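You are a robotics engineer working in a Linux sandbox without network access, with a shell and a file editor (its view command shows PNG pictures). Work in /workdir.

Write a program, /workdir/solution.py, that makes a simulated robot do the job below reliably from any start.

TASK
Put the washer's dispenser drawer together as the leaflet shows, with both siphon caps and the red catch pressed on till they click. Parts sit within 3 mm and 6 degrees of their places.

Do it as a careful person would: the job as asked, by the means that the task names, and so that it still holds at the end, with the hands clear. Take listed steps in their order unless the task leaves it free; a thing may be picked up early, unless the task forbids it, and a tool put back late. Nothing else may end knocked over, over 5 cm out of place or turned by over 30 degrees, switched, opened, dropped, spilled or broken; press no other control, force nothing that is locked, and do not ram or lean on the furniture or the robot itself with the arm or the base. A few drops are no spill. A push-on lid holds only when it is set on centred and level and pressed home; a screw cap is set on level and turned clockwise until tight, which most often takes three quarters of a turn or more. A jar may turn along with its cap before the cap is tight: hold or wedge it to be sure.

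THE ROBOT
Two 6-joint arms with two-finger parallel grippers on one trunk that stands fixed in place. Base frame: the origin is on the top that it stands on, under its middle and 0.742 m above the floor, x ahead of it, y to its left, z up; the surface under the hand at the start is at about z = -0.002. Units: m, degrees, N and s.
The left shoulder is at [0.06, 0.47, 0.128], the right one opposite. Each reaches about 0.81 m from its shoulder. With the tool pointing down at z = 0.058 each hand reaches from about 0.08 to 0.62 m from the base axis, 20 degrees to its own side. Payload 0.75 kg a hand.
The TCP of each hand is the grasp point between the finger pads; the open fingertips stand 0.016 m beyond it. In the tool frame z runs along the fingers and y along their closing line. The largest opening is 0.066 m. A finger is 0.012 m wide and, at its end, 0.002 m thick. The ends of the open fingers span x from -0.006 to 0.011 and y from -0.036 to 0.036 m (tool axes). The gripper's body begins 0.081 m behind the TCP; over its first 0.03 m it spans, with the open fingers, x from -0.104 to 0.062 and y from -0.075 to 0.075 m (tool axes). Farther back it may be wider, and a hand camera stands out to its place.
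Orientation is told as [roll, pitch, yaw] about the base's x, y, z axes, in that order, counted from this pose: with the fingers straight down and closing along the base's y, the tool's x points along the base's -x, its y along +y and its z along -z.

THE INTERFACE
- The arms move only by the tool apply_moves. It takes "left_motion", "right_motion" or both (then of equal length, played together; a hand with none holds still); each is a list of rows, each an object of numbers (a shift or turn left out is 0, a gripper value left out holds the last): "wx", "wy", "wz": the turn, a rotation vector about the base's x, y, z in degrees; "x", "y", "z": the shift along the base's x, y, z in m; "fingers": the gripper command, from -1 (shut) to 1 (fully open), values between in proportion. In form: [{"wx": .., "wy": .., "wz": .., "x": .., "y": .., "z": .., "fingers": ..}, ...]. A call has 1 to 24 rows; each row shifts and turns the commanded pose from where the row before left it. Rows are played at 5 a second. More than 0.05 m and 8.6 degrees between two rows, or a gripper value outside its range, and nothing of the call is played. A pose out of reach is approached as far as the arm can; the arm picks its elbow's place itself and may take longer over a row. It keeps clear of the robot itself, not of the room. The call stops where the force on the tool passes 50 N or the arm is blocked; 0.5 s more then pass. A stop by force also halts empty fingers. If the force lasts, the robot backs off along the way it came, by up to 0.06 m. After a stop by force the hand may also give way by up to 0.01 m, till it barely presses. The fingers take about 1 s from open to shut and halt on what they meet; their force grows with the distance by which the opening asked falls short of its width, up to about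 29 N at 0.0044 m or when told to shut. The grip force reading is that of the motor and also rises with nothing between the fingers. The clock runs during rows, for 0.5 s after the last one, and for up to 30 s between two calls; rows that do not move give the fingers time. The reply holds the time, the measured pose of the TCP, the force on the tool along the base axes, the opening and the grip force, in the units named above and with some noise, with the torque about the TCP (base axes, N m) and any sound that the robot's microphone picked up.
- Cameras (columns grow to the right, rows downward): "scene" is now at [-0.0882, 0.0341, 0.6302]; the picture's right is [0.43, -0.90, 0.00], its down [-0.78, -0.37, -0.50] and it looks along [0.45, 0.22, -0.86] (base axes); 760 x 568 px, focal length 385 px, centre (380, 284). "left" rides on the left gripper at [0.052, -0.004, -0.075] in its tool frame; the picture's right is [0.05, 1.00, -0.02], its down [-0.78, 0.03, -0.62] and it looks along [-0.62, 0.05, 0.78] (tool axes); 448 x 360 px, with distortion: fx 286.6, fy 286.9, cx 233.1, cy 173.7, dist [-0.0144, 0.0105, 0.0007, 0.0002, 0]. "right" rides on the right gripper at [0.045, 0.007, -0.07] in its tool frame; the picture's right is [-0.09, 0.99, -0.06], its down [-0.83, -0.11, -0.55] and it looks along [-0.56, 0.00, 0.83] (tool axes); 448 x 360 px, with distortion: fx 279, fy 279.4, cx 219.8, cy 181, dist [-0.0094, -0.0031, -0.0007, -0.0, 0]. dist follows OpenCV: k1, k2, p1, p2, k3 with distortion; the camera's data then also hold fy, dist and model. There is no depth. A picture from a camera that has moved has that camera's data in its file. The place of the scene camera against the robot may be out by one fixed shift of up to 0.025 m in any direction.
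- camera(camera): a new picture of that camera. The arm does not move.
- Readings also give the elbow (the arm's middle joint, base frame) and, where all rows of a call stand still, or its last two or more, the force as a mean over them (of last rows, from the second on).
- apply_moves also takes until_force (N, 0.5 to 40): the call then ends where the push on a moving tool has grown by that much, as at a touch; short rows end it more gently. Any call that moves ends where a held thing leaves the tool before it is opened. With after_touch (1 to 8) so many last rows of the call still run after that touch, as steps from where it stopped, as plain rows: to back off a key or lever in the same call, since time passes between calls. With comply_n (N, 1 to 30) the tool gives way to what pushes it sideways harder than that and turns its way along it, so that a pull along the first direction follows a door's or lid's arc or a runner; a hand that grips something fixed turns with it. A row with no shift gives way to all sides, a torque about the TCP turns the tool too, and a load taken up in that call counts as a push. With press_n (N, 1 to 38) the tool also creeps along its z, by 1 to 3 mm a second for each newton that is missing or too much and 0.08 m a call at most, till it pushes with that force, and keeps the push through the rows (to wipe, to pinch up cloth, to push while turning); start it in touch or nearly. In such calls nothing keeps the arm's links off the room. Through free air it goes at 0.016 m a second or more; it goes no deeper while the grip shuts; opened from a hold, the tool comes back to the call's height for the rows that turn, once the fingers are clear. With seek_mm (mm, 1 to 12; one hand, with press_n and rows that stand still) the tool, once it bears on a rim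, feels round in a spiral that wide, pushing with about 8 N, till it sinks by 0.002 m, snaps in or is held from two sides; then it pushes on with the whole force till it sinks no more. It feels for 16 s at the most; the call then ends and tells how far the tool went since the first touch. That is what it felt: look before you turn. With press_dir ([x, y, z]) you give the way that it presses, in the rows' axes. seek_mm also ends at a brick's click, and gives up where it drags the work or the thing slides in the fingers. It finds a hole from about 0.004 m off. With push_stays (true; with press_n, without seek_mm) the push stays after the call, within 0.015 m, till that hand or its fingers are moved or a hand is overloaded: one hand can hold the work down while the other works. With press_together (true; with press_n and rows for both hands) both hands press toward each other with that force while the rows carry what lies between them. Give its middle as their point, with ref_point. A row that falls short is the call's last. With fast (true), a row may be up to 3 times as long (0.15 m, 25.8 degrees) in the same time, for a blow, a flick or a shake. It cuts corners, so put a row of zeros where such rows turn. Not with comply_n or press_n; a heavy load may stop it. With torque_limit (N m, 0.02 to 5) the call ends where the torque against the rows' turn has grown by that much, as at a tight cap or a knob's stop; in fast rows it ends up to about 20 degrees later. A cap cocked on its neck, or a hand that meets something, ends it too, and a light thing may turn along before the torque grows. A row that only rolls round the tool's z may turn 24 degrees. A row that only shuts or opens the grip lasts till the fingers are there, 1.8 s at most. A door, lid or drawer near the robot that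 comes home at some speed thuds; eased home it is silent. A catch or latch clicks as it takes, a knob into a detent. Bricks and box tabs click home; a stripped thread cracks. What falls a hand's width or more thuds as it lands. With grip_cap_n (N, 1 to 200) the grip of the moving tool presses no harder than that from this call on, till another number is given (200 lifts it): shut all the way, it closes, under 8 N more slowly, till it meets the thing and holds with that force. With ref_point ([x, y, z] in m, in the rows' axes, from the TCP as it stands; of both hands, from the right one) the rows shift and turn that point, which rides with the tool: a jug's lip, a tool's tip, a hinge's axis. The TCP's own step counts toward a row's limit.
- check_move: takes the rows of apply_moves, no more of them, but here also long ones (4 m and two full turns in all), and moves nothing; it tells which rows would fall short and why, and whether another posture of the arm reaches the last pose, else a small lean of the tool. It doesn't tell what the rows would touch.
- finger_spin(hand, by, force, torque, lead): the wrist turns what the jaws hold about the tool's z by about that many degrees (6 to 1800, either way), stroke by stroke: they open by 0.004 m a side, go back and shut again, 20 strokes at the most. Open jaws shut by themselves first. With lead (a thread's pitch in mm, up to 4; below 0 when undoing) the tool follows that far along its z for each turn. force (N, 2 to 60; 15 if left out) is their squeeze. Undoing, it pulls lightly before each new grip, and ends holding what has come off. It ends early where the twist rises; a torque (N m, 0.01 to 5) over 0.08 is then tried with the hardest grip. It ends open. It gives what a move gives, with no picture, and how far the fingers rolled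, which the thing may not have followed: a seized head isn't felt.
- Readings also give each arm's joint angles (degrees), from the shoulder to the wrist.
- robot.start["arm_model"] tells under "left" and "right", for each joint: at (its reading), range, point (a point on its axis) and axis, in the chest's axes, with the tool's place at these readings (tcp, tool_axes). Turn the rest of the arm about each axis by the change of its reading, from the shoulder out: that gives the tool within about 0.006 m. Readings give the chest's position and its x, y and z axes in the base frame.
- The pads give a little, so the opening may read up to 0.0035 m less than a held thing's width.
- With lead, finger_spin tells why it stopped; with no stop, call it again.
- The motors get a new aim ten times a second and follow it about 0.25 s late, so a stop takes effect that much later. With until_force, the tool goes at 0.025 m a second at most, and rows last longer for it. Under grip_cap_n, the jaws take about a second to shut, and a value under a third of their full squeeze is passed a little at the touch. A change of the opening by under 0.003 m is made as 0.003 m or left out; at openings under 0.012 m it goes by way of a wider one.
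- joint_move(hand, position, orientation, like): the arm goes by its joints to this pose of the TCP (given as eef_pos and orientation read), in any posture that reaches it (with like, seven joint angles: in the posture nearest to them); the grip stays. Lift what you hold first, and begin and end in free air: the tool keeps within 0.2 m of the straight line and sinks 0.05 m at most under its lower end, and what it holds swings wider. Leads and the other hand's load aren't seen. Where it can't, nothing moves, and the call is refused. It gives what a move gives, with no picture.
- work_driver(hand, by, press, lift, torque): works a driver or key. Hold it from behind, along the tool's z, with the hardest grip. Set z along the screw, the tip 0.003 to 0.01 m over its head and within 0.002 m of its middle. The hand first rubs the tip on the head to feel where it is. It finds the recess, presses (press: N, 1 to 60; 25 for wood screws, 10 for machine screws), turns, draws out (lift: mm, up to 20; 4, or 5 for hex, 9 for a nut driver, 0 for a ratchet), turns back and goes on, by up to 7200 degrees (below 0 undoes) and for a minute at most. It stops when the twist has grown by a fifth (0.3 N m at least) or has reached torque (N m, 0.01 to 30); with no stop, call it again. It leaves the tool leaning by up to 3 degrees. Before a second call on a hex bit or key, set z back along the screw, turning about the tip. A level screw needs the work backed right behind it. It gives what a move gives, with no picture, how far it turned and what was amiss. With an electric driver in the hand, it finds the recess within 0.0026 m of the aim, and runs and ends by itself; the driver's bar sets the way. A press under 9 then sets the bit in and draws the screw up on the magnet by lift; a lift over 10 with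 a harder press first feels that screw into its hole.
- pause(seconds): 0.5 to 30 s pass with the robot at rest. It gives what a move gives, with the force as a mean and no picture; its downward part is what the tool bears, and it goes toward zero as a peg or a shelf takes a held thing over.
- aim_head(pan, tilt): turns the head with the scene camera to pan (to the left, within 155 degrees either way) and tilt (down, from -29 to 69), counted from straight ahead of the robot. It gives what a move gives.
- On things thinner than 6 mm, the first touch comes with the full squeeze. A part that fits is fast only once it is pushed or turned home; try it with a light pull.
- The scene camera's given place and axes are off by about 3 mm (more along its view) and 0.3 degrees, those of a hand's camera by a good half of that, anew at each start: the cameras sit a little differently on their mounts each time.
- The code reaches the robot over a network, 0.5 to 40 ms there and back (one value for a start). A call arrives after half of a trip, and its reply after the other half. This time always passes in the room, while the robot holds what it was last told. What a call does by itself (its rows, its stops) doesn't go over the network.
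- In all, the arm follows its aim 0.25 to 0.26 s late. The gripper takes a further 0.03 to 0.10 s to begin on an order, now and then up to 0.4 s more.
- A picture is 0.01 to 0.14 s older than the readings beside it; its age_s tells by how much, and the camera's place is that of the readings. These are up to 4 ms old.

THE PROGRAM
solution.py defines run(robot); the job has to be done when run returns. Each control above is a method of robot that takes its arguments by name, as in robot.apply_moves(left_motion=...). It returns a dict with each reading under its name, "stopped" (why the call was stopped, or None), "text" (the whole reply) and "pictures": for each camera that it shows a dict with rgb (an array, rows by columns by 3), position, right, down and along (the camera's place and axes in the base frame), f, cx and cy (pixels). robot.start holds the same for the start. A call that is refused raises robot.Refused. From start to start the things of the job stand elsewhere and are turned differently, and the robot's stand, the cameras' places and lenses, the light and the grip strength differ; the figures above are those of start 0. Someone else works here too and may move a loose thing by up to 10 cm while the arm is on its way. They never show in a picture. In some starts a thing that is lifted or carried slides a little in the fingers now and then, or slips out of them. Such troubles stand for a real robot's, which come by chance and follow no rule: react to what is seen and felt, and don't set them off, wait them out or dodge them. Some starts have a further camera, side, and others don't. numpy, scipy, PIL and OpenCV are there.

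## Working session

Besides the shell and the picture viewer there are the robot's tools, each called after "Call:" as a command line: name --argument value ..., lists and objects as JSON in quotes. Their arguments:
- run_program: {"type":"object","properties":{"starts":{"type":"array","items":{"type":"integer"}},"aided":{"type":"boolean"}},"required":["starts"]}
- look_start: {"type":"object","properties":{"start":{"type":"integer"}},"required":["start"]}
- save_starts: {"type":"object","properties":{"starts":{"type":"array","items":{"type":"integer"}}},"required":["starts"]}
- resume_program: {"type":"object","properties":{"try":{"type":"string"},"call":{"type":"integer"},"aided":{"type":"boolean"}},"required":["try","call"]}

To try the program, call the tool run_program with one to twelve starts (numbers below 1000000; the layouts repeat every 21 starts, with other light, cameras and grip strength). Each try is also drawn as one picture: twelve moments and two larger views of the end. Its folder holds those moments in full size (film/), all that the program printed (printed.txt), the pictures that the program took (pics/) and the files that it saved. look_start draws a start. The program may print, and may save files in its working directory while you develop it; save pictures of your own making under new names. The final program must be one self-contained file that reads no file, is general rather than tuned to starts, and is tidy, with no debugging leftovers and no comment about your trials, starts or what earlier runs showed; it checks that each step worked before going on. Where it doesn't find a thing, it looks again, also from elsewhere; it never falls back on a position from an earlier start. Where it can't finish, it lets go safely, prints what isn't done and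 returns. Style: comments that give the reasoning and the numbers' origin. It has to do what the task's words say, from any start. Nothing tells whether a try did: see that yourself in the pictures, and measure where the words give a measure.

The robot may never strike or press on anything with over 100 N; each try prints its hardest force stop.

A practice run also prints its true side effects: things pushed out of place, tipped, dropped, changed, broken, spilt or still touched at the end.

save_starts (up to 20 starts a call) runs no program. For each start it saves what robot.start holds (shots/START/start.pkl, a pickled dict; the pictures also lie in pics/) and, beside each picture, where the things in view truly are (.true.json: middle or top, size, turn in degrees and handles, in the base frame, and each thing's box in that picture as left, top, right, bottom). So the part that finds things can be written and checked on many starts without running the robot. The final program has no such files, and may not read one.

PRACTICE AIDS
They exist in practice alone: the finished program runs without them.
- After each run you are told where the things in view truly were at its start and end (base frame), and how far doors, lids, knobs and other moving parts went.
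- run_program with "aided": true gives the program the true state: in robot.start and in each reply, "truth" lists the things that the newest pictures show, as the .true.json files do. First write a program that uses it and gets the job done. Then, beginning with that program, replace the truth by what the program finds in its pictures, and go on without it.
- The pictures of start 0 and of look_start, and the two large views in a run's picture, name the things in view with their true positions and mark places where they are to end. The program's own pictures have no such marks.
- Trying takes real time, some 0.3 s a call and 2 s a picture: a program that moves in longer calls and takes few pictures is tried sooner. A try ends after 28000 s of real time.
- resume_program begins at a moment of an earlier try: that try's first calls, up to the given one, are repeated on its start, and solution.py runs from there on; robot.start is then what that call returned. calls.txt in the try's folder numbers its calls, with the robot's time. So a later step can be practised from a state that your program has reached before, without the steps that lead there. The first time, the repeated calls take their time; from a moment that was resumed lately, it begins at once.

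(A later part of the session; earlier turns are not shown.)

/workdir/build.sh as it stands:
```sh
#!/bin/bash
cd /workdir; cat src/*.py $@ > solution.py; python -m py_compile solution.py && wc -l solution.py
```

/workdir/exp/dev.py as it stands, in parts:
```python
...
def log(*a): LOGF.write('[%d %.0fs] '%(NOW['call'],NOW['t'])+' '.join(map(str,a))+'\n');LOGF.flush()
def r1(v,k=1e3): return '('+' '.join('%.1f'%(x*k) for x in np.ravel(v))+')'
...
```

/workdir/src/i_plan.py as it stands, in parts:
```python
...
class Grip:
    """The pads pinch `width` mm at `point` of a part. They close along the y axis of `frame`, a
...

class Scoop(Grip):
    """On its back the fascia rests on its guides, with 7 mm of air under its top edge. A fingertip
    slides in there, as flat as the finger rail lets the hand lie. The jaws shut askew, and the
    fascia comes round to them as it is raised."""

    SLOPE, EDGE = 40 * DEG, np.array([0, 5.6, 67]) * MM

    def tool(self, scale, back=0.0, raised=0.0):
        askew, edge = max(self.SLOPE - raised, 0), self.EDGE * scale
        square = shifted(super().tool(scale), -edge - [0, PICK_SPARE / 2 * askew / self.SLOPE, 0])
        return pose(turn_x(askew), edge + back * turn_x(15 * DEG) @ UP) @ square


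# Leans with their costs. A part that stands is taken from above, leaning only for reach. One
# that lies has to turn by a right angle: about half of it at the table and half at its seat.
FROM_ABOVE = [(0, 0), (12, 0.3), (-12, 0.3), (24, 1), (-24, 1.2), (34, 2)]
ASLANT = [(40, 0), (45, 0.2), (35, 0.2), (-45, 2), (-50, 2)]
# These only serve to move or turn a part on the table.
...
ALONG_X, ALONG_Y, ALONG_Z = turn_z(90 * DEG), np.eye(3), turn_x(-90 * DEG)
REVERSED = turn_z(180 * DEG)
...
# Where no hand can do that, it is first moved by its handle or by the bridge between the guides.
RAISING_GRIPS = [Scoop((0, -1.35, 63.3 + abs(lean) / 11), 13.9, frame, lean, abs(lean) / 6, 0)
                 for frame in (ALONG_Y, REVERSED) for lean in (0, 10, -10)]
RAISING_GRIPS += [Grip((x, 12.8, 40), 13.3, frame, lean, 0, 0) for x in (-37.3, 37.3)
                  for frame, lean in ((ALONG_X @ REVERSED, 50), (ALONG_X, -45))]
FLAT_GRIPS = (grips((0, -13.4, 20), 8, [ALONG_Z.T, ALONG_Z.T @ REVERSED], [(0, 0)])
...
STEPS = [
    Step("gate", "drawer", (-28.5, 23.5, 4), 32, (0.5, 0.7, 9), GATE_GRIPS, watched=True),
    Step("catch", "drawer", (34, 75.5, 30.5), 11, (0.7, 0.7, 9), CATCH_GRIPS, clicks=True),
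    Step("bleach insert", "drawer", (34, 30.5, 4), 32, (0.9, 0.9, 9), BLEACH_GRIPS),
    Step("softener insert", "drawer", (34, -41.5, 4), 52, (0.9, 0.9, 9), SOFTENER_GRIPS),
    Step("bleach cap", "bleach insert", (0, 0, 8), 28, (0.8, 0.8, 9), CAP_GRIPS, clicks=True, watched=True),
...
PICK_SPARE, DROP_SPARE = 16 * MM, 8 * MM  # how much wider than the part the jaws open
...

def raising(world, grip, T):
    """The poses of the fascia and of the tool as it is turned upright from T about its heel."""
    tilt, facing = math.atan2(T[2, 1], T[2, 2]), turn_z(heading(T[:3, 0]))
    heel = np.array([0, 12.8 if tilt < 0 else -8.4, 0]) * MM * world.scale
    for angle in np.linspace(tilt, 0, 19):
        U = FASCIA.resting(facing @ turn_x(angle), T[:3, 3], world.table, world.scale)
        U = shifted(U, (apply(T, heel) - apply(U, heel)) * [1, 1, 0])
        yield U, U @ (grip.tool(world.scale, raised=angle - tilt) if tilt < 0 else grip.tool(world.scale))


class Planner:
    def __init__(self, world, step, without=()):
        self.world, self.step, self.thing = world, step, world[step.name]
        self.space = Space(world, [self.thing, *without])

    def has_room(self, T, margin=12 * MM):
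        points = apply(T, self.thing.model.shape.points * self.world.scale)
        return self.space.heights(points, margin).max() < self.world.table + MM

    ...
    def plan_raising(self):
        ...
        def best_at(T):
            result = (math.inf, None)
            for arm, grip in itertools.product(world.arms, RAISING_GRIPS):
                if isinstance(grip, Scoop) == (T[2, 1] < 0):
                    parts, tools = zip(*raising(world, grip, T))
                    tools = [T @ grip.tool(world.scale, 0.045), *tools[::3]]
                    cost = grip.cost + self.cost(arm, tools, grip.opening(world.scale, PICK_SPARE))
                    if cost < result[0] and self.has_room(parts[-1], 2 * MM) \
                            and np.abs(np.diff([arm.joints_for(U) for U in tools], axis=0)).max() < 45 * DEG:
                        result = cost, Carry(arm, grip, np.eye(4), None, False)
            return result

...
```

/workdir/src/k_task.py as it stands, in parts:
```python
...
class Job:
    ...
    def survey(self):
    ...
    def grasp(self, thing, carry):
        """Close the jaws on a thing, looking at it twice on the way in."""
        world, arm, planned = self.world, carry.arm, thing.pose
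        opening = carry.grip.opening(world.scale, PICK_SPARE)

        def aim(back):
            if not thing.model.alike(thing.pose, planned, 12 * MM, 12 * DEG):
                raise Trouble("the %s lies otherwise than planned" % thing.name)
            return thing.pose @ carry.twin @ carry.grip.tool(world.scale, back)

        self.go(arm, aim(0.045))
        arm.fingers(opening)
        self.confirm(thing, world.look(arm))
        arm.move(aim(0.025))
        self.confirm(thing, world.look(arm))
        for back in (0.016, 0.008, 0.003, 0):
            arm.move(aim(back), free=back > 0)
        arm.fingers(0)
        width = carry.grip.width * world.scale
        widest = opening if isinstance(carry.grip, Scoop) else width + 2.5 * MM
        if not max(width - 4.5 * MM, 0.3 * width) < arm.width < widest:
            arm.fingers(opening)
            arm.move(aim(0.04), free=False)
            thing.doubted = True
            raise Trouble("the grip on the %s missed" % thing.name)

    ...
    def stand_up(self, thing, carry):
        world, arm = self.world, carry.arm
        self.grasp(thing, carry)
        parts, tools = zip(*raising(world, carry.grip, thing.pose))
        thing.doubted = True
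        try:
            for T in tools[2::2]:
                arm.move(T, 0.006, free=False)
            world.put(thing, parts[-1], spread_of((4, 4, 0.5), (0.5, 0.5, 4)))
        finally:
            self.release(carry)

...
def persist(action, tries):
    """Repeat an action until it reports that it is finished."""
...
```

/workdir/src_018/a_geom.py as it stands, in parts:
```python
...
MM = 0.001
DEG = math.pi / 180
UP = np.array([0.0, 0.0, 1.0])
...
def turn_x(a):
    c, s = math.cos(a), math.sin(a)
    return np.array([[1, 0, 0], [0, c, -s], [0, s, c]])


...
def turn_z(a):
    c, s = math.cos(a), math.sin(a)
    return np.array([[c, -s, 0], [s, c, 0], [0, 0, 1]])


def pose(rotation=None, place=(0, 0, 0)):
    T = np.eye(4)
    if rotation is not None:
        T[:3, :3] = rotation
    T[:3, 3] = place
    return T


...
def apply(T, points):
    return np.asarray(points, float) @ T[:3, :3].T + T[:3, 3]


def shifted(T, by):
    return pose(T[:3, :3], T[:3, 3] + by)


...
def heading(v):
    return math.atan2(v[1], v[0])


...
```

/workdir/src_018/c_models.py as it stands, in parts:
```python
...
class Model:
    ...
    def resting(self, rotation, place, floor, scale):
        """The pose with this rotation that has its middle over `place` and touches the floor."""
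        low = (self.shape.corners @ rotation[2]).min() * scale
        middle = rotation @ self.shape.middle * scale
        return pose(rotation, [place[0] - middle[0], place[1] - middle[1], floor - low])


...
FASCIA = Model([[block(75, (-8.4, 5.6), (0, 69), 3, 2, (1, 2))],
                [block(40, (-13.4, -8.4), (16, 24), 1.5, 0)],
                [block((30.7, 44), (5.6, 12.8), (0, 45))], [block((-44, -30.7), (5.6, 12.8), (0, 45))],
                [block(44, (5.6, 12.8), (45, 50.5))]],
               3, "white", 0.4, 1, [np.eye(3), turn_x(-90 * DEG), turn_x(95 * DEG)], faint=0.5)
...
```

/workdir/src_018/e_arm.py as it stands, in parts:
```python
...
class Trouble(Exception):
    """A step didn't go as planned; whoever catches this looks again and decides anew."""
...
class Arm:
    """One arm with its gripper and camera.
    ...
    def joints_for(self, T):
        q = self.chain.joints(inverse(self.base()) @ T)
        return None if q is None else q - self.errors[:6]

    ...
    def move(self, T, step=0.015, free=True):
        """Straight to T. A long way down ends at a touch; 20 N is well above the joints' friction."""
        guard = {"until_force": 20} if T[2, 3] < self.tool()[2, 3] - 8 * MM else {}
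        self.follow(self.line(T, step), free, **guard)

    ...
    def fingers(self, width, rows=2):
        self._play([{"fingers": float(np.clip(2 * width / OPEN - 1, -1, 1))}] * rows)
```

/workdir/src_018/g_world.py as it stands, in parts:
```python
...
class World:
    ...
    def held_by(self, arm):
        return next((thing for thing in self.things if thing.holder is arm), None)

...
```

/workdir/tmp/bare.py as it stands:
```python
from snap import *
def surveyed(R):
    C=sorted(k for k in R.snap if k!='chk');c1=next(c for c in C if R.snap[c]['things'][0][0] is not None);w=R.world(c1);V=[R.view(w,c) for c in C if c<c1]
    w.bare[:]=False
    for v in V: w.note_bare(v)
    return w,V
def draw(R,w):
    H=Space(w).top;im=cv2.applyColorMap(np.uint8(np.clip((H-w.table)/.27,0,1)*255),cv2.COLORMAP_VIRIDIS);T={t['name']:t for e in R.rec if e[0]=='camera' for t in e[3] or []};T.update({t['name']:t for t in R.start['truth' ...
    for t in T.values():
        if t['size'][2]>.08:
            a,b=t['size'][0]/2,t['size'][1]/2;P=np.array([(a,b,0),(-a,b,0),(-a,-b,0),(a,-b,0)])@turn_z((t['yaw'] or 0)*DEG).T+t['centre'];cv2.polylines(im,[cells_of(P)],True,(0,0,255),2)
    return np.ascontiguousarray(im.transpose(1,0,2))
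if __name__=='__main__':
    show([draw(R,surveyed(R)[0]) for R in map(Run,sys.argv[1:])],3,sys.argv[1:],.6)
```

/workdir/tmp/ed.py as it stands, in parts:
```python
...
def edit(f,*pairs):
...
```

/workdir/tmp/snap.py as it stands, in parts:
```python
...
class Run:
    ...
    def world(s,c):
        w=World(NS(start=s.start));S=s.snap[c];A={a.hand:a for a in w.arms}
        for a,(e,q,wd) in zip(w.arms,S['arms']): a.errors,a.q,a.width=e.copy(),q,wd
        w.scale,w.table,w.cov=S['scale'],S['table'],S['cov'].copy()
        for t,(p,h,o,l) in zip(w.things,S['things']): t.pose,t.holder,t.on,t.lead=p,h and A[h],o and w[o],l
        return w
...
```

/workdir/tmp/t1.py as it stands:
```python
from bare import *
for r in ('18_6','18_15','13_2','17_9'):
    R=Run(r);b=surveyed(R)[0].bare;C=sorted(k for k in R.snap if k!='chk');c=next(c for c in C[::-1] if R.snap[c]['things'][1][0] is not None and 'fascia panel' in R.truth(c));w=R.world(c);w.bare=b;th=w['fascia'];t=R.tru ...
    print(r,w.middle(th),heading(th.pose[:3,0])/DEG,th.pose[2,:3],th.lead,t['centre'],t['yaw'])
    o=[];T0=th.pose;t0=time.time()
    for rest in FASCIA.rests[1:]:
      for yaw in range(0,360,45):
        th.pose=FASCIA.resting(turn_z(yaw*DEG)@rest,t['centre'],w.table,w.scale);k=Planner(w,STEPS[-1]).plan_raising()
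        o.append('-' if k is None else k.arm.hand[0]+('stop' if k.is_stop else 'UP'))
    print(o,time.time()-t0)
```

View /workdir/tmp/a.png

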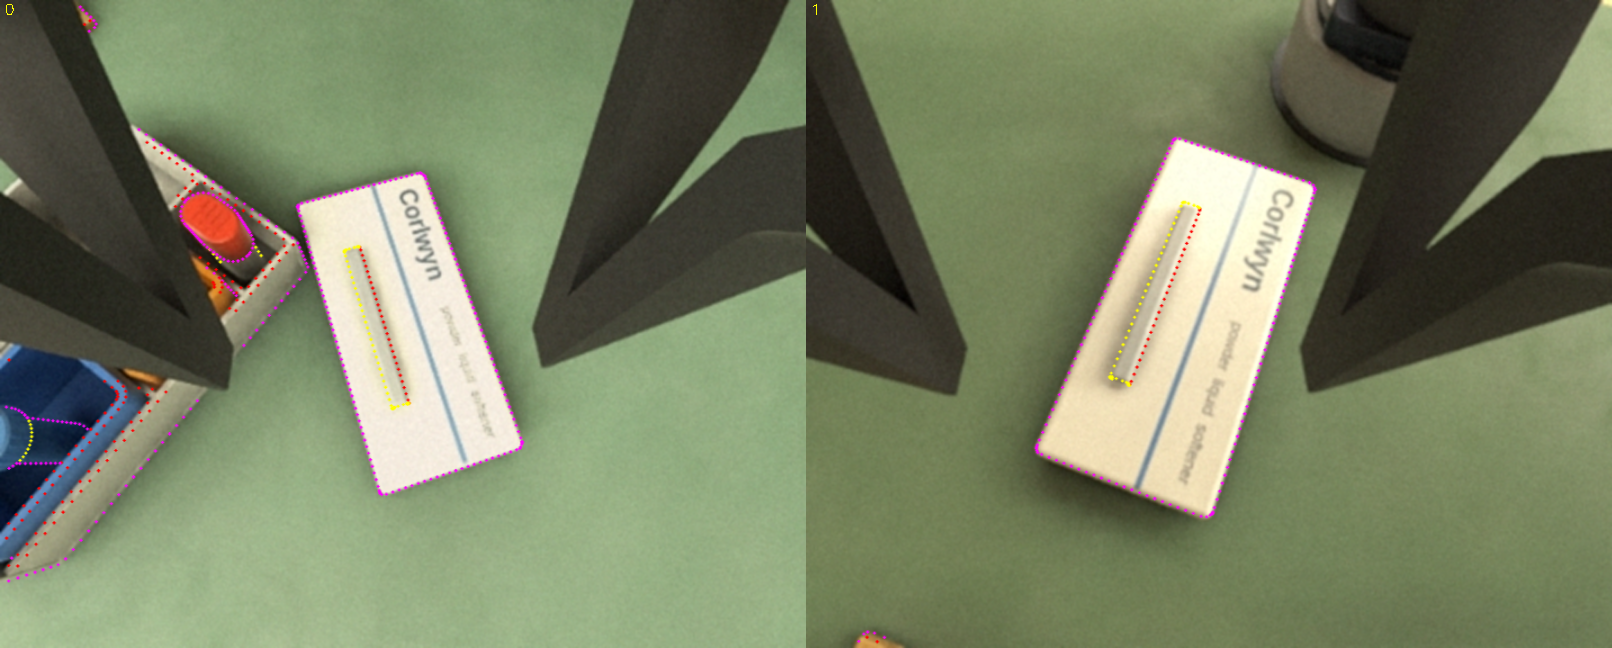

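```bash
cd /workdir/tmp && export OMP_NUM_THREADS=1 OPENBLAS_NUM_THREADS=1 && cat ed.py && cat > e1.py <<'E'
from ed import edit
edit('i',('class Scoop(Grip):','# Leans with their costs.'),'''class Scoop(Grip):
    """On its back the fascia rests on its guides, with 7 mm of air under its top edge. One
    fingertip of the open hand slides in there, as flat as the finger rail lets the hand lie. It
    lifts that edge till the fascia slopes as the fingers do, and only then the jaws shut."""

    SLOPE, EDGE, HEEL = 40 * DEG, np.array([0, 5.6, 67]) * MM, np.array([0, 12.8, 0]) * MM
    SPARE = 22 * MM

    def tool(self, scale, back=0.0):
        square = shifted(super().tool(scale), -self.EDGE * scale - [0, self.SPARE / 2, 0])
        return pose(turn_x(self.SLOPE), self.EDGE * scale + back * turn_x(20 * DEG) @ UP) @ square

    def opening(self, scale, spare):
        return super().opening(scale, self.SPARE if spare == PICK_SPARE else spare)


''',
'63.3 + abs(lean) / 11','64.2 + abs(lean) / 11',
'''Grip((x, 12.8, 40), 13.3, frame, lean, 0, 0) for x in (-37.3, 37.3)
                  for frame, lean in ((ALONG_X @ REVERSED, 50), (ALONG_X, -45))]''',
'''Grip((x, 12.5, 34), 13.3, frame, lean, 0, 0) for x in (-37.3, 37.3)
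                  for frame, lean in ((ALONG_X, 45), (ALONG_X @ REVERSED, -45))]''',
('def raising(','class Planner'),'''def raising(world, grip, T):
    """The poses of a fascia that lay at T, and of the tool, from the jaws' shutting till it stands."""
    if isinstance(grip, Scoop):
        heel = grip.HEEL * world.scale
        T = T @ pose(turn_x(grip.SLOPE), heel) @ pose(None, -heel)
    middle, facing = apply(T, FASCIA.shape.middle * world.scale), turn_z(heading(T[:3, 0]))
    for tilt in np.linspace(math.atan2(T[2, 1], T[2, 2]), 0, 7):
        U = FASCIA.resting(facing @ turn_x(tilt), middle, world.table, world.scale)
        yield U, U @ Grip.tool(grip, world.scale)


''',
'''                    parts, tools = zip(*raising(world, grip, T))
                    tools = [T @ grip.tool(world.scale, 0.045), *tools[::3]]
''','''                    tools = [T @ grip.tool(world.scale, back) for back in (0.045, 0)]
                    tools += [tool for _, tool in raising(world, grip, T)]
''',
'''                    if cost < result[0] and self.has_room(parts[-1], 2 * MM) \\
                            and np.abs(np.diff([arm.joints_for(U) for U in tools], axis=0)).max() < 45 * DEG:''',
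'''                    if cost < result[0] and np.abs(np.diff([*map(arm.joints_for, tools)], axis=0)).max() < 45 * DEG:''')
edit('k','''        arm.fingers(0)
        width = carry.grip.width * world.scale
        widest = opening if isinstance(carry.grip, Scoop) else width + 2.5 * MM
        if not max(width - 4.5 * MM, 0.3 * width) < arm.width < widest:
''','''        if isinstance(carry.grip, Scoop):
            arm.move(next(raising(world, carry.grip, thing.pose))[1], 0.005, free=False)
        arm.fingers(0)
        width = carry.grip.width * world.scale
        if not max(width - 4.5 * MM, 0.3 * width) < arm.width < width + 2.5 * MM:
''','for T in tools[2::2]:','for T in tools[1:]:')
E
python e1.py && python t1.py && sed -n 1,335p ../src/g_world.py
```

```text
import glob
def edit(f,*pairs):
    p=glob.glob('/workdir/src/%s_*.py'%f)[0] if len(f)==1 else '/workdir/'+f;s=open(p).read()
    for a,b in zip(pairs[::2],pairs[1::2]):
        if isinstance(a,tuple):
            i=s.index(a[0]);j=s.index(a[1],i+1) if a[1] else len(s);s=s[:i]+b+s[j:]
        else:
            assert s.count(a)==1,(s.count(a),a);s=s.replace(a,b)
    open(p,'w').write(s)
18_6 [ 0.269 -0.076  0.008] -166.59407391429343 [-0. -1. -0.] 1.4305676224852828 [0.267, -0.076, 0.009] -167.0
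['rstop', 'rUP', 'rUP', 'rUP', 'rUP', 'rUP', 'rUP', 'rstop', 'rstop', 'rUP', 'rUP', 'rstop', 'rstop', 'rUP', 'rUP', 'rstop'] 4.256545543670654
18_15 [ 0.168 -0.053  0.011] -1.00984005640888 [-0.003 -1.     0.009] 1.1702240243907274 [0.166, -0.052, 0.011] -1.0
['lUP', 'rstop', 'rstop', 'rUP', 'rUP', 'rUP', 'rUP', 'rstop', 'rstop', 'rUP', 'rUP', 'lstop', 'lstop', 'rUP', 'lstop', 'rstop'] 6.067213773727417
13_2 [0.329 0.218 0.008] -151.34091453210675 [-0.002 -1.     0.009] 0.03539028229859653 [0.332, 0.219, 0.006] -151.0
['lstop', 'lUP', 'lstop', 'lUP', 'lUP', 'lstop', 'lstop', 'lstop', 'lUP', 'lstop', 'lstop', 'lstop', 'lUP', 'lstop', 'lstop', 'lstop'] 6.029247999191284
17_9 [ 0.226 -0.167  0.005] 122.12119240927704 [ 0.005 -1.     0.012] 1.5561820081182258 [0.228, -0.165, 0.005] 122.0
['rUP', 'rUP', 'rUP', 'rUP', 'rUP', 'rUP', 'rUP', 'rUP', 'rUP', 'rUP', 'rUP', 'rstop', 'rstop', 'rUP', 'rUP', 'rstop'] 4.073105573654175


# ----------------------------------------------------------------------------------------
# What is known about the room: one Kalman filter over the arms' errors and all the things
# ----------------------------------------------------------------------------------------

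class Thing:
    """`pose` is None until it is found, and in the tool's frame while it has a `holder`."""

    def __init__(self, name, model, slot):
        self.name, self.model, self.slot = name, model, slot
        self.pose = self.holder = self.on = self.last_seen = None
        self.checked = self.doubted = self.handled = False
        self.lead = 0.0  # how much better the pictures fit it this way round than the other

    def in_room(self):
        return self.holder.tool() @ self.pose if self.holder else self.pose


class World:
    """The state is 18 errors of each arm, the parts' common scale, the table's height, and a
    shift and a turn of each thing. Every fitted outline corrects all of them, so the arms get
    calibrated on the very parts that they handle."""

    SCALE, TABLE = 36, 37
    # Joint offsets (degrees), base (mm, degrees) and camera (mm, degrees) before any picture.
    ARM_DOUBT = np.r_[np.array([0.8, 0.7, 0.7, 2.2, 2.2, 2.2]) * DEG, [5 * MM] * 3, [0.6 * DEG] * 3,
                      np.array([2.5, 1.5, 3.0]) * MM, [0.3 * DEG] * 3]

    def __init__(self, robot):
        self.robot = robot
        self.arms = [Arm(robot, "left"), Arm(robot, "right")]
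        kinds = [("drawer", DRAWER), ("fascia", FASCIA), ("softener insert", SOFTENER_INSERT),
                 ("bleach insert", BLEACH_INSERT), ("block", BLOCK), ("gate", GATE),
                 ("softener cap", SOFTENER_CAP), ("bleach cap", BLEACH_CAP), ("catch", CATCH)]
        self.things = [Thing(name, model, slice(38 + 6 * i, 44 + 6 * i))
                       for i, (name, model) in enumerate(kinds)]
        self.scale, self.table = 1.0, 0.0
        self.bare = np.ones(MAP_SIZE[::-1], bool)  # where nothing unknown stands
        self.used = np.zeros(MAP_SIZE[::-1], np.uint8)  # where a known thing has stood
        self.cov = np.diag(np.r_[self.ARM_DOUBT, self.ARM_DOUBT, 0.05, 8 * MM, np.zeros(6 * len(kinds))] ** 2)

    def __getitem__(self, name):
        return next(thing for thing in self.things if thing.name == name)

    def put(self, thing, T, spread, on=None, holder=None):
        """Start a thing's estimate afresh: on the table, on another thing or in a hand."""
        thing.pose, thing.on, thing.holder = T, on, holder
        follows = np.zeros((6, len(self.cov)))
        if on is not None:
            follows[:, on.slot] = lever(T[:3, 3] - on.pose[:3, 3])
            follows[:3, self.SCALE] = (T[:3, 3] - on.pose[:3, 3]) / self.scale
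        elif holder is None:
            follows[2, [self.TABLE, self.SCALE]] = 1, (T[2, 3] - self.table) / self.scale
        shared = follows @ self.cov
        self.cov[thing.slot], self.cov[:, thing.slot] = shared, shared.T
        self.cov[thing.slot, thing.slot] = shared @ follows.T + spread

    def loosen(self, thing, spread):
        """Allow for a thing having moved, together with whatever sits on it."""
        follows = np.zeros((len(self.cov), 6))
        for other in self.load_of(thing):
            follows[other.slot] = lever(other.pose[:3, 3] - thing.pose[:3, 3])
        self.cov += follows @ spread @ follows.T

    def load_of(self, thing):
        return [thing] + [rider for other in self.placed() if other.on is thing for rider in self.load_of(other)]

    def lose(self, thing):
        for other in self.load_of(thing):
            if other.pose is not None:
                other.last_seen = self.middle(other)
            other.pose = other.holder = other.on = None
            other.checked = other.doubted = False

    def held_by(self, arm):
        return next((thing for thing in self.things if thing.holder is arm), None)

    def middle(self, thing):
        return apply(thing.in_room(), thing.model.shape.middle * self.scale)

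    def drift(self, arm, q, point):
        """How an arm's errors shift and turn a point that rides on its tool."""
        first, H = 18 * self.arms.index(arm), np.zeros((6, len(self.cov)))
        joints = twice(arm.base()[:3, :3]) @ arm.chain.jacobian(q + arm.errors[:6])
        H[:, first:first + 6] = lever(point - arm.tool(q)[:3, 3]) @ joints
        H[:, first + 6:first + 12] = lever(point - arm.chain.shoulder)
        return H

    def sight(self, view, T, holder):
        """A pose in the camera's frame, and how that changes with the arms' errors."""
        arm, camera, carried = view.arm, view.camera(), 0
        if holder:
            q = view.q if holder is arm else holder.q
            T = holder.tool(q) @ T
            carried = self.drift(holder, q, T[:3, 3])
        H, first = carried - self.drift(arm, view.q, T[:3, 3]), 18 * self.arms.index(arm) + 12
        H[:, first:first + 6] = -lever(T[:3, 3] - camera[:3, 3]) @ twice(arm.tool(view.q)[:3, :3])
        return inverse(camera) @ T, twice(camera[:3, :3].T) @ H

    def expect(self, view, thing):
        """Where a picture should show a thing, that pose's Jacobian, and one picture's noise."""
        guess, H = self.sight(view, thing.pose, thing.holder)
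        H[:, thing.slot] = twice(guess[:3, :3] @ thing.pose[:3, :3].T)
        H[:3, self.SCALE] = -guess[:3, 3] / self.scale
        # Edges show some tenths of a millimetre off, which falsifies small things' distance.
        shape = thing.model.shape
        error = 0.7 * MM / np.linalg.norm(shape.high - shape.low)
        ray = np.r_[guess[:3, 3], 0, 0, 0] * error
        noise = np.outer(ray, ray) + spread_of(0.15, 0.5 * error / DEG)
        if thing.holder is not view.arm:
            # What the 18 errors leave unexplained of an arm's pose.
            noise += lever(guess[:3, 3]) @ spread_of(0.3, 0.1) @ lever(guess[:3, 3]).T
        return guess, H, noise

    def correct(self, fit, guess, H, noise):
        shared = self.cov @ H.T
        gain = shared @ np.linalg.inv(np.eye(6) + fit.information @ (H @ shared + noise))
        step = gain @ (fit.pull + fit.information @ difference(fit.pose, guess))
        self.cov -= gain @ fit.information @ shared.T
        self.cov = (self.cov + self.cov.T) / 2
        for i, arm in enumerate(self.arms):
            arm.errors = arm.errors + step[18 * i:18 * i + 18]
        self.scale, self.table = self.scale + step[self.SCALE], self.table + step[self.TABLE]
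        for thing in self.things:
            if thing.pose is not None:
                thing.pose = nudged(thing.pose, step[thing.slot])

    def find_fingers(self, arm, data, width):
        """The fingertips' place in the picture shows where the camera really sits."""
        view, tips = View(arm, data, width), fingertip_model(width)
        guess, H = self.sight(view, np.eye(4), arm)
        noise = spread_of(0.4, 1.0)
        fit = search_fit(Picture(data), tips, 1.0, guess, H @ self.cov @ H.T + noise)
        if fit.support > 0.6 and fit.surprise < 25:
            self.correct(fit, guess, H, noise)

    def placed(self):
        return [thing for thing in self.things if thing.pose is not None and thing.holder is None]

    def corners(self, thing):
        return apply(thing.in_room(), thing.model.shape.corners * self.scale)

    def in_front(self, view, thing, guess):
        """The things that may hide some of this one, with their poses in the camera's frame."""
        def cone(model, T):
            middle = apply(T, model.shape.middle * self.scale)
            radius = 0.6 * np.linalg.norm(model.shape.high - model.shape.low)
            return unit(middle), math.asin(min(1, radius / np.linalg.norm(middle)))

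        way, angle = cone(thing.model, guess)
        result = []
        for other in self.things:
            if other is not thing and other.pose is not None:
                T = inverse(view.camera()) @ other.in_room()
                other_way, other_angle = cone(other.model, T)
                if way @ other_way > math.cos(angle + other_angle):
                    # A held part's edges also vanish in front of a thing of its own colour.
                    blends = thing.holder is view.arm and other.model.colour == thing.model.colour
                    result.append((other.model, T, 4 if blends else 1))
        return result

    def fit(self, view, thing, looser=np.zeros((6, 6)), search=True):
        guess, H, noise = self.expect(view, thing)
        spread = H @ self.cov @ H.T + noise + H[:, thing.slot] @ looser @ H[:, thing.slot].T
        fit = (search_fit if search else Fit)(view.picture, thing.model, self.scale, guess, spread,
                                              self.in_front(view, thing, guess))
        fit.good = fit.support > 0.5 and fit.evidence > 25 and fit.surprise < 25
        return fit

    def refit(self, view, thing, fit):
        """A clearly better fit, if the thing has shifted on its ground or between the pads."""
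        before = thing.pose
        if thing.holder:
            # It can slide down and pivot about the line between the pads.
            down, about = -thing.holder.tool()[2, :3], lever(before[:3, 3] - PAD)
            play = about @ spread_of((2.5, 0.3, 2.5), (1, 5, 1)) @ about.T
            starts = [(0.003 * slide + 0.002 * abs(pivot),
                       pose(turn_y(pivot * DEG), PAD + slide * MM * down) @ shifted(before, -PAD))
                      for slide in (0, 4, 8) for pivot in (0, -10, 10, -20, 20, -32, 32)]
        else:
            play = spread_of((4, 4, 0.7), (0.7, 0.7, 6)) if thing.on is None else spread_of(3, 4)
            starts = [(0, before)]
        best = (fit.support + 0.08 if fit.good else 0.6, before, fit)
        for handicap, thing.pose in starts:
            trial = self.fit(view, thing, play, search=not handicap)
            if trial.good and trial.support - handicap > best[0]:
                best = (trial.support - handicap, thing.pose, trial)
        thing.pose = best[1]
        if best[2] is not fit:
            self.loosen(thing, play)
        return best[2]

    def track(self, view, thing):
        """Use what a picture shows of a known thing."""
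        guess = self.expect(view, thing)[0]
        expected = Outline(view.picture, thing.model, self.scale, guess, self.in_front(view, thing, guess))
        if expected.weight.sum() < 40:
            return
        fit = self.fit(view, thing)
        if expected.share > 0.25 and not (fit.good and fit.support > 0.85):
            fit = self.refit(view, thing, fit)
        if fit.good:
            self.correct(fit, *self.expect(view, thing))
            view.fits[thing] = fit
            if thing.model.two_ended and thing.on is None and thing.holder is None and thing.lead < 3:
                self.weigh_ends(view, thing)
        elif expected.share > 0.3 and not thing.holder:
            view.missed.add(thing)
            thing.doubted |= view.within(expected, "table") > 0.4

    def weigh_ends(self, view, thing):
        """Compare a thing with itself turned end for end, and turn it if that fits better."""
        T, model = thing.pose, thing.model
        turned = turn_z(math.pi) @ T[:3, :3]
        if model is CATCH:
            turned = T[:3, :3] @ turn_y(math.pi)
        rival = model.resting(turned, apply(T, model.shape.middle * self.scale), self.table, self.scale)
        looser = spread_of((4, 4, 0), (0, 0, 2))
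        if model is CATCH:
            fit = view.fits[thing]
            ours, theirs = (self.slot_shows(view, fit.pose @ inverse(T) @ U) for U in (T, rival))
            thing.lead += (ours - theirs) * ramp(fit.share, 0.75, 0.9)
        else:
            ours = self.fit(view, thing, looser)
            thing.pose = rival
            theirs = self.fit(view, thing, looser)
            thing.pose = T
            thing.lead += 4 * (ours.support - theirs.support) * ramp(min(ours.share, theirs.share), 0.4, 0.8)
        if thing.lead < -0.2:
            thing.lead *= -1
            self.put(thing, rival, looser + spread_of(0.3, 0.3))
            fit = self.fit(view, thing)
            if fit.good:
                self.correct(fit, *self.expect(view, thing))

    def slot_shows(self, view, T):
        """Positive if the catch, at T in the camera's frame, shows a slot in its foot, else negative.

        Across a slot the brightness dips; the grooves of the other end run that way and make no dip.
        """
        facing = T[:3, 2] @ unit(T[:3, 3])
        face = np.array([[(x, y, 0) for x in range(-5, 6)] for y in range(-7, 8)]) * MM * self.scale
        uv = view.picture.project(apply(T, face))
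        if facing < 0.25 or not view.picture.shows(uv).all():
            return 0.0
        profile = np.log(pixels_at(np.float32(view.picture.rgb[..., 0]), uv).mean(1) + 5)
        banks = np.minimum(np.maximum.accumulate(profile), np.maximum.accumulate(profile[::-1])[::-1])
        pixels = np.linalg.norm(uv[0, 5] - uv[-1, 5])
        dip = (banks - profile).max() / (0.005 * pixels)  # blur makes it shallower from afar
        return 1.5 * ramp(pixels, 6, 20) * ramp(facing, 0.3, 0.7) * min(dip - 1, 1)

    def find(self, thing, views):
        """Look for a thing on the table in these pictures."""
        model, best = thing.model, (1.35, None, None, None)
        self.lose(thing)
        known = [self.corners(other) for other in self.placed()]
        for rank, rest in enumerate(model.rests):
            # A hollow part's plain sides fit its outline as well as its open top does, so the
            # way that it stands best gets a head start.
            handicap = 0.2 * bool(rank)
            for view in views if best[0] < 1.85 - handicap else ():
                taken = sum(map(view.covered, known), np.zeros_like(view.picture.hidden))
                taken = cv2.dilate(taken, np.ones((7, 7))) > 0
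                for score, T in view.guesses(model, rest, self.scale, self.table, taken):
                    if score + 1.05 - handicap > best[0]:
                        self.put(thing, T, spread_of((6, 6, 0.3), (0.3, 0.3, 10)))
                        fit = self.fit(view, thing, search=False)
                        merit = score + fit.support + 0.1 * math.log2(0.01 + fit.evidence / 100) - handicap
                        if fit.good and merit > best[0] and view.within(fit.outline, "table") < 0.3:
                            best = (merit, view, T, fit)
        _, first, T, fit = best
        thing.pose, thing.lead = None, 0.0
        if first is not None:
            self.put(thing, T, spread_of((50, 50, 0.3), (0.3, 0.3, 30)))
            self.correct(fit, *self.expect(first, thing))
            for view in sorted(views, key=lambda v: (v.arm is not first.arm, np.abs(v.q - first.q).sum())):
                self.track(view, thing)

    def find_on(self, thing, ground, places, spread, views):
        """Look for a thing at some likely poses on another one."""
        best = (0, None)
        for T in places:
            self.put(thing, ground.pose @ T, spread, on=ground)
            fits = [self.fit(view, thing, search=False) for view in views]
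            merit = sum(fit.evidence * (fit.support - 0.5) for fit, view in zip(fits, views)
                        if fit.good and view.within(fit.outline, thing.model.colour) > 0.3)
            best = max(best, (merit, T), key=lambda option: option[0])
        thing.pose = None
        if best[0] > 10:
            self.put(thing, ground.pose @ best[1], spread, on=ground)
            for view in views:
                self.track(view, thing)

    def note_bare(self, view):
        self.bare |= view.from_above(view.colours["table"], self.table) > 0.5

    def unknown_heights(self):
        """Where no table was seen, something as tall as the leaflet (0.27 m) may stand. Beside the
        parts it is taken to lean back as that does; farther off it is given a wider berth."""
        def depth(mask):
            return cv2.distanceTransform(np.uint8(mask), cv2.DIST_L2, 5) * CELL

        for thing in self.placed():
            cv2.fillConvexPoly(self.used, cv2.convexHull(cells_of(self.corners(thing))), 1)
        away = depth(self.used == 0)
        known = self.bare | (away < 12 * MM) | (MAP_XY[..., 0] < 0.2)  # nearer than that stands the robot
        unknown = cv2.morphologyEx(np.uint8(~known), cv2.MORPH_OPEN, np.ones((15, 15)))
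        _, patches, boxes, _ = cv2.connectedComponentsWithStats(unknown)
        large = boxes[:, cv2.CC_STAT_AREA] * CELL ** 2 > 0.06 ** 2
        unknown = ndimage.binary_fill_holes((unknown > 0) & large[patches])
        return np.clip(2.5 * (depth(unknown) - depth(~unknown) + np.clip(away - 0.17, 0, 0.09)), 0, 0.27)

    def picture(self, arm):
        return self.robot.camera(camera=arm.hand)["pictures"][arm.hand]

    def look(self, arm, without=None):
        view = View(arm, self.picture(arm), arm.width)
        for other in self.arms:
            for solid in hand_solids(other.width) if other is not arm else ():
                corners = apply(inverse(view.camera()) @ other.tool(), solid)
                if corners[:, 2].min() > 0.03:
                    view.picture.hide(corners, 3)
        # Let the joint offsets drift a little, so that they fit best where the arm now works.
        joints = np.arange(6) + 18 * self.arms.index(arm)
        self.cov[joints, joints] += (0.02 * DEG) ** 2
        for thing in sorted(self.things, key=lambda thing: thing.holder is not arm):
            if thing.holder and thing is not without:
                # Only the other hand's camera can tell a small pivot from a slide.
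                down, about = np.r_[thing.holder.tool()[2, :3] * 1.2 * MM, 0, 0, 0], lever(thing.pose[:3, 3] - PAD)
                slack = spread_of(0.1, 0.15) if thing.holder is arm else spread_of((1, 0.2, 1), (0.3, 2, 0.3))
                self.loosen(thing, np.outer(down, down) + about @ slack @ about.T)
            if thing.pose is not None and thing is not without:
                self.track(view, thing)
        return view
```

```bash
cd /workdir && cat > exp/drop.py <<'E'

DROPS={'fascia':3};ONLY=['fascia']
def _run(robot):
    job=Job(robot);w=job.world;left=dict(DROPS);rng=np.random.default_rng(int(abs(robot.start['left_eef_pos'][0])*1e4+abs(robot.start['right_eef_pos'][2])*1e7));res=[]
    for arm in w.arms:
        def follow(path,free=True,arm=arm,**k):
            th=w.held_by(arm)
            if th and len(path)>6 and left.get(th.name,0)>0 and not k and not job.carry.is_stop:
                left[th.name]-=1;n=int(rng.integers(1,len(path)+1));Arm.follow(arm,path[:n],False);log('DROP',th.name,r1(w.middle(th)));res.append('D')
                arm.fingers(arm.width+.008);arm.fingers(0);raise Trouble('dropped')
            Arm.follow(arm,path,free,**k)
        arm.follow=follow
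    def stand_up(th,c):
        res.append('back' if th.pose[2,1]<0 else 'face');log('STAND UP',res[-1]);Job.stand_up(job,th,c);res.append('t%s'%TRUE['fascia panel']['tilt'])
    job.stand_up=stand_up
    job.survey()
    try:
        for step in STEPS:
            if step.name in ONLY or not ONLY: persist(functools.partial(job.advance,step),12+7*left.get(step.name,0));job.done.append(step)
    except Impossible as e: print(e)
    print(res)
E
./build.sh exp/dev.py exp/drop.py
```

```text
2300 solution.py
```

Call:
run_program --starts '[6,15,2]' --aided true

```text
start 6: the program ran to its end; ended at 454 s after 451 calls; force stops 0; side effects: none; picture: runs/019_start6/film.png
truly, at the start (base frame, m): dispenser drawer middle [0.272, 0.07, 0.023], turned -131.0 degrees; softener insert middle [0.382, 0.267, 0.018], turned 141.0 degrees; bleach insert middle [0.351, -0.108, 0.018], turned -100.0 degrees; liquid gate middle [0.45, 0.134, 0.027], turned 133.0 degrees; fascia panel middle [0.201, -0.125, 0.029], turned -167.0 degrees; softener siphon cap middle [0.246, 0.26, 0.007], turned 41.0 degrees; bleach siphon cap middle [0.203, 0.339, 0.007], turned -142.0 degrees; release catch middle [0.392, -0.311, 0.005], turned -148.0 degrees; slotted block middle [0.45, 0.134, 0.006], turned -47.0 degrees; dispenser drawer leaflet middle [0.64, 0.075, 0.128], turned -92.0 degrees
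truly, at the end (base frame, m): dispenser drawer middle [0.272, 0.07, 0.023], turned -131.0 degrees; softener insert middle [0.382, 0.267, 0.018], turned 141.0 degrees; bleach insert middle [0.353, -0.108, 0.018], turned -103.0 degrees; liquid gate middle [0.45, 0.134, 0.027], turned 133.0 degrees; fascia panel middle [0.108, 0.331, 0.008], turned 176.0 degrees; softener siphon cap middle [0.246, 0.26, 0.007], turned 41.0 degrees; bleach siphon cap middle [0.206, 0.339, 0.007], turned -135.0 degrees; release catch middle [0.392, -0.311, 0.005], turned -148.0 degrees; slotted block middle [0.45, 0.134, 0.006], turned -47.0 degrees
Trying again: dropped
Trying again: dropped
Trying again: stopped in row 5 (left hand): the held thing left the tool; the commanded pose is now the measured one
Trying again: no grip takes the fascia to its place
Trying again: no grip takes the fascia to its place
Trying again: no grip takes the fascia to its place
Trying again: no grip takes the fascia to its place
Trying again: no grip takes the fascia to its place
Trying again: no grip takes the fascia to its place
Trying again: no grip takes the fascia to its place
Trying again: no grip takes the fascia to its place
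Trying again: no grip takes the fascia to its place
Trying again: no grip takes the fascia to its place
Trying again: no grip takes the fascia to its place
Trying again: no grip takes the fascia to its place
Trying again: no grip takes the fascia to its place
Trying again: no grip takes the fascia to its place
Trying again: no grip takes the fascia to its place
Trying again: no grip takes the fascia to its place
Trying again: no grip takes the fascia to its place
Trying again: no grip takes the fascia to its place
Trying again: no grip takes the fascia to its place
Trying again: no grip takes the fascia to its place
Trying again: no grip takes the fascia to its place
Trying again: no grip takes the fascia to its place
Trying again: no grip takes the fascia to its place
Trying again: no grip takes the fascia to its place
Trying again: no grip takes the fascia to its place
Trying again: no grip takes the fascia to its place
Trying again: no grip takes the fascia to its place
33 tries weren't enough
['D', 'back', 't0', 'D', 'back', 't90', 'back', 'back', 't96']
snaps 0 thuds 0
VERDICT 7

start 15: the program ran to its end; ended at 414 s after 386 calls; force stops 0; side effects: none; picture: runs/019_start15/film.png
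truly, at the start (base frame, m): dispenser drawer middle [0.4, 0.106, 0.027], turned 104.0 degrees; softener insert middle [0.186, 0.289, 0.022], turned 86.0 degrees; bleach insert middle [0.083, 0.293, 0.022], turned 123.0 degrees; liquid gate middle [0.352, -0.08, 0.031], turned 89.0 degrees; fascia panel middle [0.168, -0.227, 0.034], turned -38.0 degrees; softener siphon cap middle [0.204, 0.039, 0.009], turned -85.0 degrees; bleach siphon cap middle [0.358, 0.243, 0.009], turned 92.0 degrees; release catch middle [0.43, 0.3, 0.007], turned -139.0 degrees; slotted block middle [0.352, -0.08, 0.008], turned -91.0 degrees; dispenser drawer leaflet middle [0.609, 0.154, 0.123], turned -84.0 degrees
truly, at the end (base frame, m): dispenser drawer middle [0.371, 0.125, 0.027], turned 103.0 degrees; softener insert middle [0.186, 0.289, 0.022], turned 86.0 degrees; bleach insert middle [0.083, 0.293, 0.022], turned 123.0 degrees; liquid gate middle [0.358, -0.091, 0.031], turned 86.0 degrees; fascia panel middle [0.298, -0.041, 0.016], turned 55.0 degrees; softener siphon cap middle [0.216, 0.039, 0.009], turned -4.0 degrees; bleach siphon cap middle [0.358, 0.243, 0.009], turned 92.0 degrees; release catch middle [0.43, 0.3, 0.007], turned -139.0 degrees; descaler sachets box middle [0.512, 0.674, 0.075], turned -117.0 degrees
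Trying again: dropped
Trying again: dropped
Trying again: dropped
Trying again: the fascia hasn't been found yet
the fascia can't be found
['D', 'D', 'D']
snaps 0 thuds 0
VERDICT 7

start 2: the program ran to its end; ended at 162 s after 229 calls; force stops 0; side effects: none; picture: runs/019_start2/film.png
truly, at the start (base frame, m): dispenser drawer middle [0.139, 0.144, 0.021], turned 164.0 degrees; softener insert middle [0.322, -0.007, 0.016], turned -166.0 degrees; bleach insert middle [0.188, 0.323, 0.016], turned 106.0 degrees; liquid gate middle [0.328, 0.369, 0.025], turned 29.0 degrees; fascia panel middle [0.208, -0.021, 0.028], turned -122.0 degrees; softener siphon cap middle [0.309, 0.204, 0.004], turned -117.0 degrees; bleach siphon cap middle [0.3, 0.12, 0.004], turned -23.0 degrees; release catch middle [0.333, 0.428, 0.002], turned 174.0 degrees; slotted block middle [0.329, 0.35, 0.003], turned -154.0 degrees; dispenser drawer leaflet middle [0.56, 0.205, 0.122], turned -85.0 degrees
truly, at the end (base frame, m): dispenser drawer middle [0.14, 0.143, 0.021], turned 163.0 degrees; softener insert middle [0.322, -0.007, 0.016], turned -166.0 degrees; bleach insert middle [0.205, 0.38, 0.016], turned 109.0 degrees; liquid gate middle [0.328, 0.369, 0.025], turned 29.0 degrees; fascia panel middle [0.163, 0.302, 0.005], turned -174.0 degrees; softener siphon cap middle [0.309, 0.204, 0.004], turned -117.0 degrees; bleach siphon cap middle [0.3, 0.12, 0.004], turned -23.0 degrees; release catch middle [0.333, 0.428, 0.002], turned 174.0 degrees; slotted block middle [0.329, 0.35, 0.003], turned -154.0 degrees; dispenser drawer leaflet middle [0.56, 0.205, 0.122], turned -85.0 degrees
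Trying again: dropped
Trying again: no grip takes the fascia to its place
Trying again: no grip takes the fascia to its place
Trying again: no grip takes the fascia to its place
Trying again: no grip takes the fascia to its place
Trying again: no grip takes the fascia to its place
Trying again: no grip takes the fascia to its place
Trying again: no grip takes the fascia to its place
Trying again: no grip takes the fascia to its place
Trying again: no grip takes the fascia to its place
Trying again: no grip takes the fascia to its place
Trying again: no grip takes the fascia to its place
Trying again: no grip takes the fascia to its place
Trying again: no grip takes the fascia to its place
Trying again: no grip takes the fascia to its place
Trying again: no grip takes the fascia to its place
Trying again: no grip takes the fascia to its place
Trying again: no grip takes the fascia to its place
Trying again: no grip takes the fascia to its place
Trying again: no grip takes the fascia to its place
Trying again: no grip takes the fascia to its place
Trying again: no grip takes the fascia to its place
Trying again: no grip takes the fascia to its place
Trying again: no grip takes the fascia to its place
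Trying again: no grip takes the fascia to its place
Trying again: no grip takes the fascia to its place
Trying again: no grip takes the fascia to its place
Trying again: no grip takes the fascia to its place
Trying again: no grip takes the fascia to its place
Trying again: no grip takes the fascia to its place
Trying again: no grip takes the fascia to its place
Trying again: no grip takes the fascia to its place
Trying again: no grip takes the fascia to its place
33 tries weren't enough
['D']
snaps 0 thuds 0
VERDICT 7
```

```bash
cd /workdir && cat >> exp/dev.py <<'E'
import builtins
SAID=[]
def print(*a):
    s=' '.join(map(str,a)).replace('Trying again:','TA').replace('; the commanded pose is now the measured one','')
    if SAID[-2:]!=[s,s]: builtins.print(s)
    SAID.append(s)
E
cat tmp/lg.sh; grep -n "STAND\|DROP\|TROUBLE\|PICK\|LOWER" runs/019_start6/log.txt | head -30 | cut -c1-170
```

```text
#!/bin/bash
# lg.sh run_start from_call to_call
d=$(printf "/workdir/runs/%03d_start%s" ${1%_*} ${1#*_}); [ "$1" = dry ] && d=/tmp/dry
awk -v a=$2 -v b=$3 '{n=substr($1,2)+0} n>=a && n<=b' $d/log.txt | sed 's/ hand([^F]*F/ F/; s/ [0-9]*s\]  */] /; s/-0\.0/0/g; s/ w [0-9.]*$//' | cut -c1-${4:-150}
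25:[38 64s] PICK fascia right lean 34 at (204.2 -125.3 28.6) lead 2.5 s 0.930 table -3.5 expect w 12.9
38:[51 82s] LOWER fascia to (203.2 130.1 -1.5) mouth 44.7
40:[52 85s] DROP fascia (202.0 43.5 139.0)
43:[54 88s] TROUBLE dropped
61:[78 146s] STAND UP back
62:[78 146s] PICK fascia right lean 10 at (251.6 -76.6 8.3) lead 1.3 s 0.931 table -3.7 expect w 12.9
85:[105 188s] PICK fascia left lean 12 at (263.7 -60.8 28.9) lead 4.1 s 0.930 table -3.2 expect w 12.9
98:[118 209s] LOWER fascia to (201.5 127.5 -0.5) mouth 44.7
101:[120 215s] DROP fascia (200.9 128.2 116.3)
104:[122 218s] TROUBLE dropped
116:[134 238s] STAND UP back
117:[134 238s] PICK fascia left lean 10 at (97.1 264.7 8.5) lead 1.1 s 0.930 table -3.7 expect w 12.9
150:[176 309s] STAND UP back
151:[176 309s] PICK fascia left lean -10 at (95.8 259.9 8.8) lead 1.3 s 0.930 table -3.4 expect w 12.9
170:[194 336s] TROUBLE stopped in row 5 (left hand): the held thing left the tool; the commanded pose is now the measured one
175:[201 344s] STAND UP back
176:[201 344s] PICK fascia left lean 0 at (96.0 259.6 9.0) lead 2.5 s 0.930 table -3.3 expect w 12.9
207:[239 409s] TROUBLE no grip takes the fascia to its place
211:[241 411s] TROUBLE no grip takes the fascia to its place
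215:[243 412s] TROUBLE no grip takes the fascia to its place
219:[245 414s] TROUBLE no grip takes the fascia to its place
223:[247 416s] TROUBLE no grip takes the fascia to its place
227:[249 418s] TROUBLE no grip takes the fascia to its place
231:[251 419s] TROUBLE no grip takes the fascia to its place
235:[253 421s] TROUBLE no grip takes the fascia to its place
239:[255 423s] TROUBLE no grip takes the fascia to its place
243:[257 424s] TROUBLE no grip takes the fascia to its place
247:[259 426s] TROUBLE no grip takes the fascia to its place
251:[261 428s] TROUBLE no grip takes the fascia to its place
255:[263 429s] TROUBLE no grip takes the fascia to its place
```

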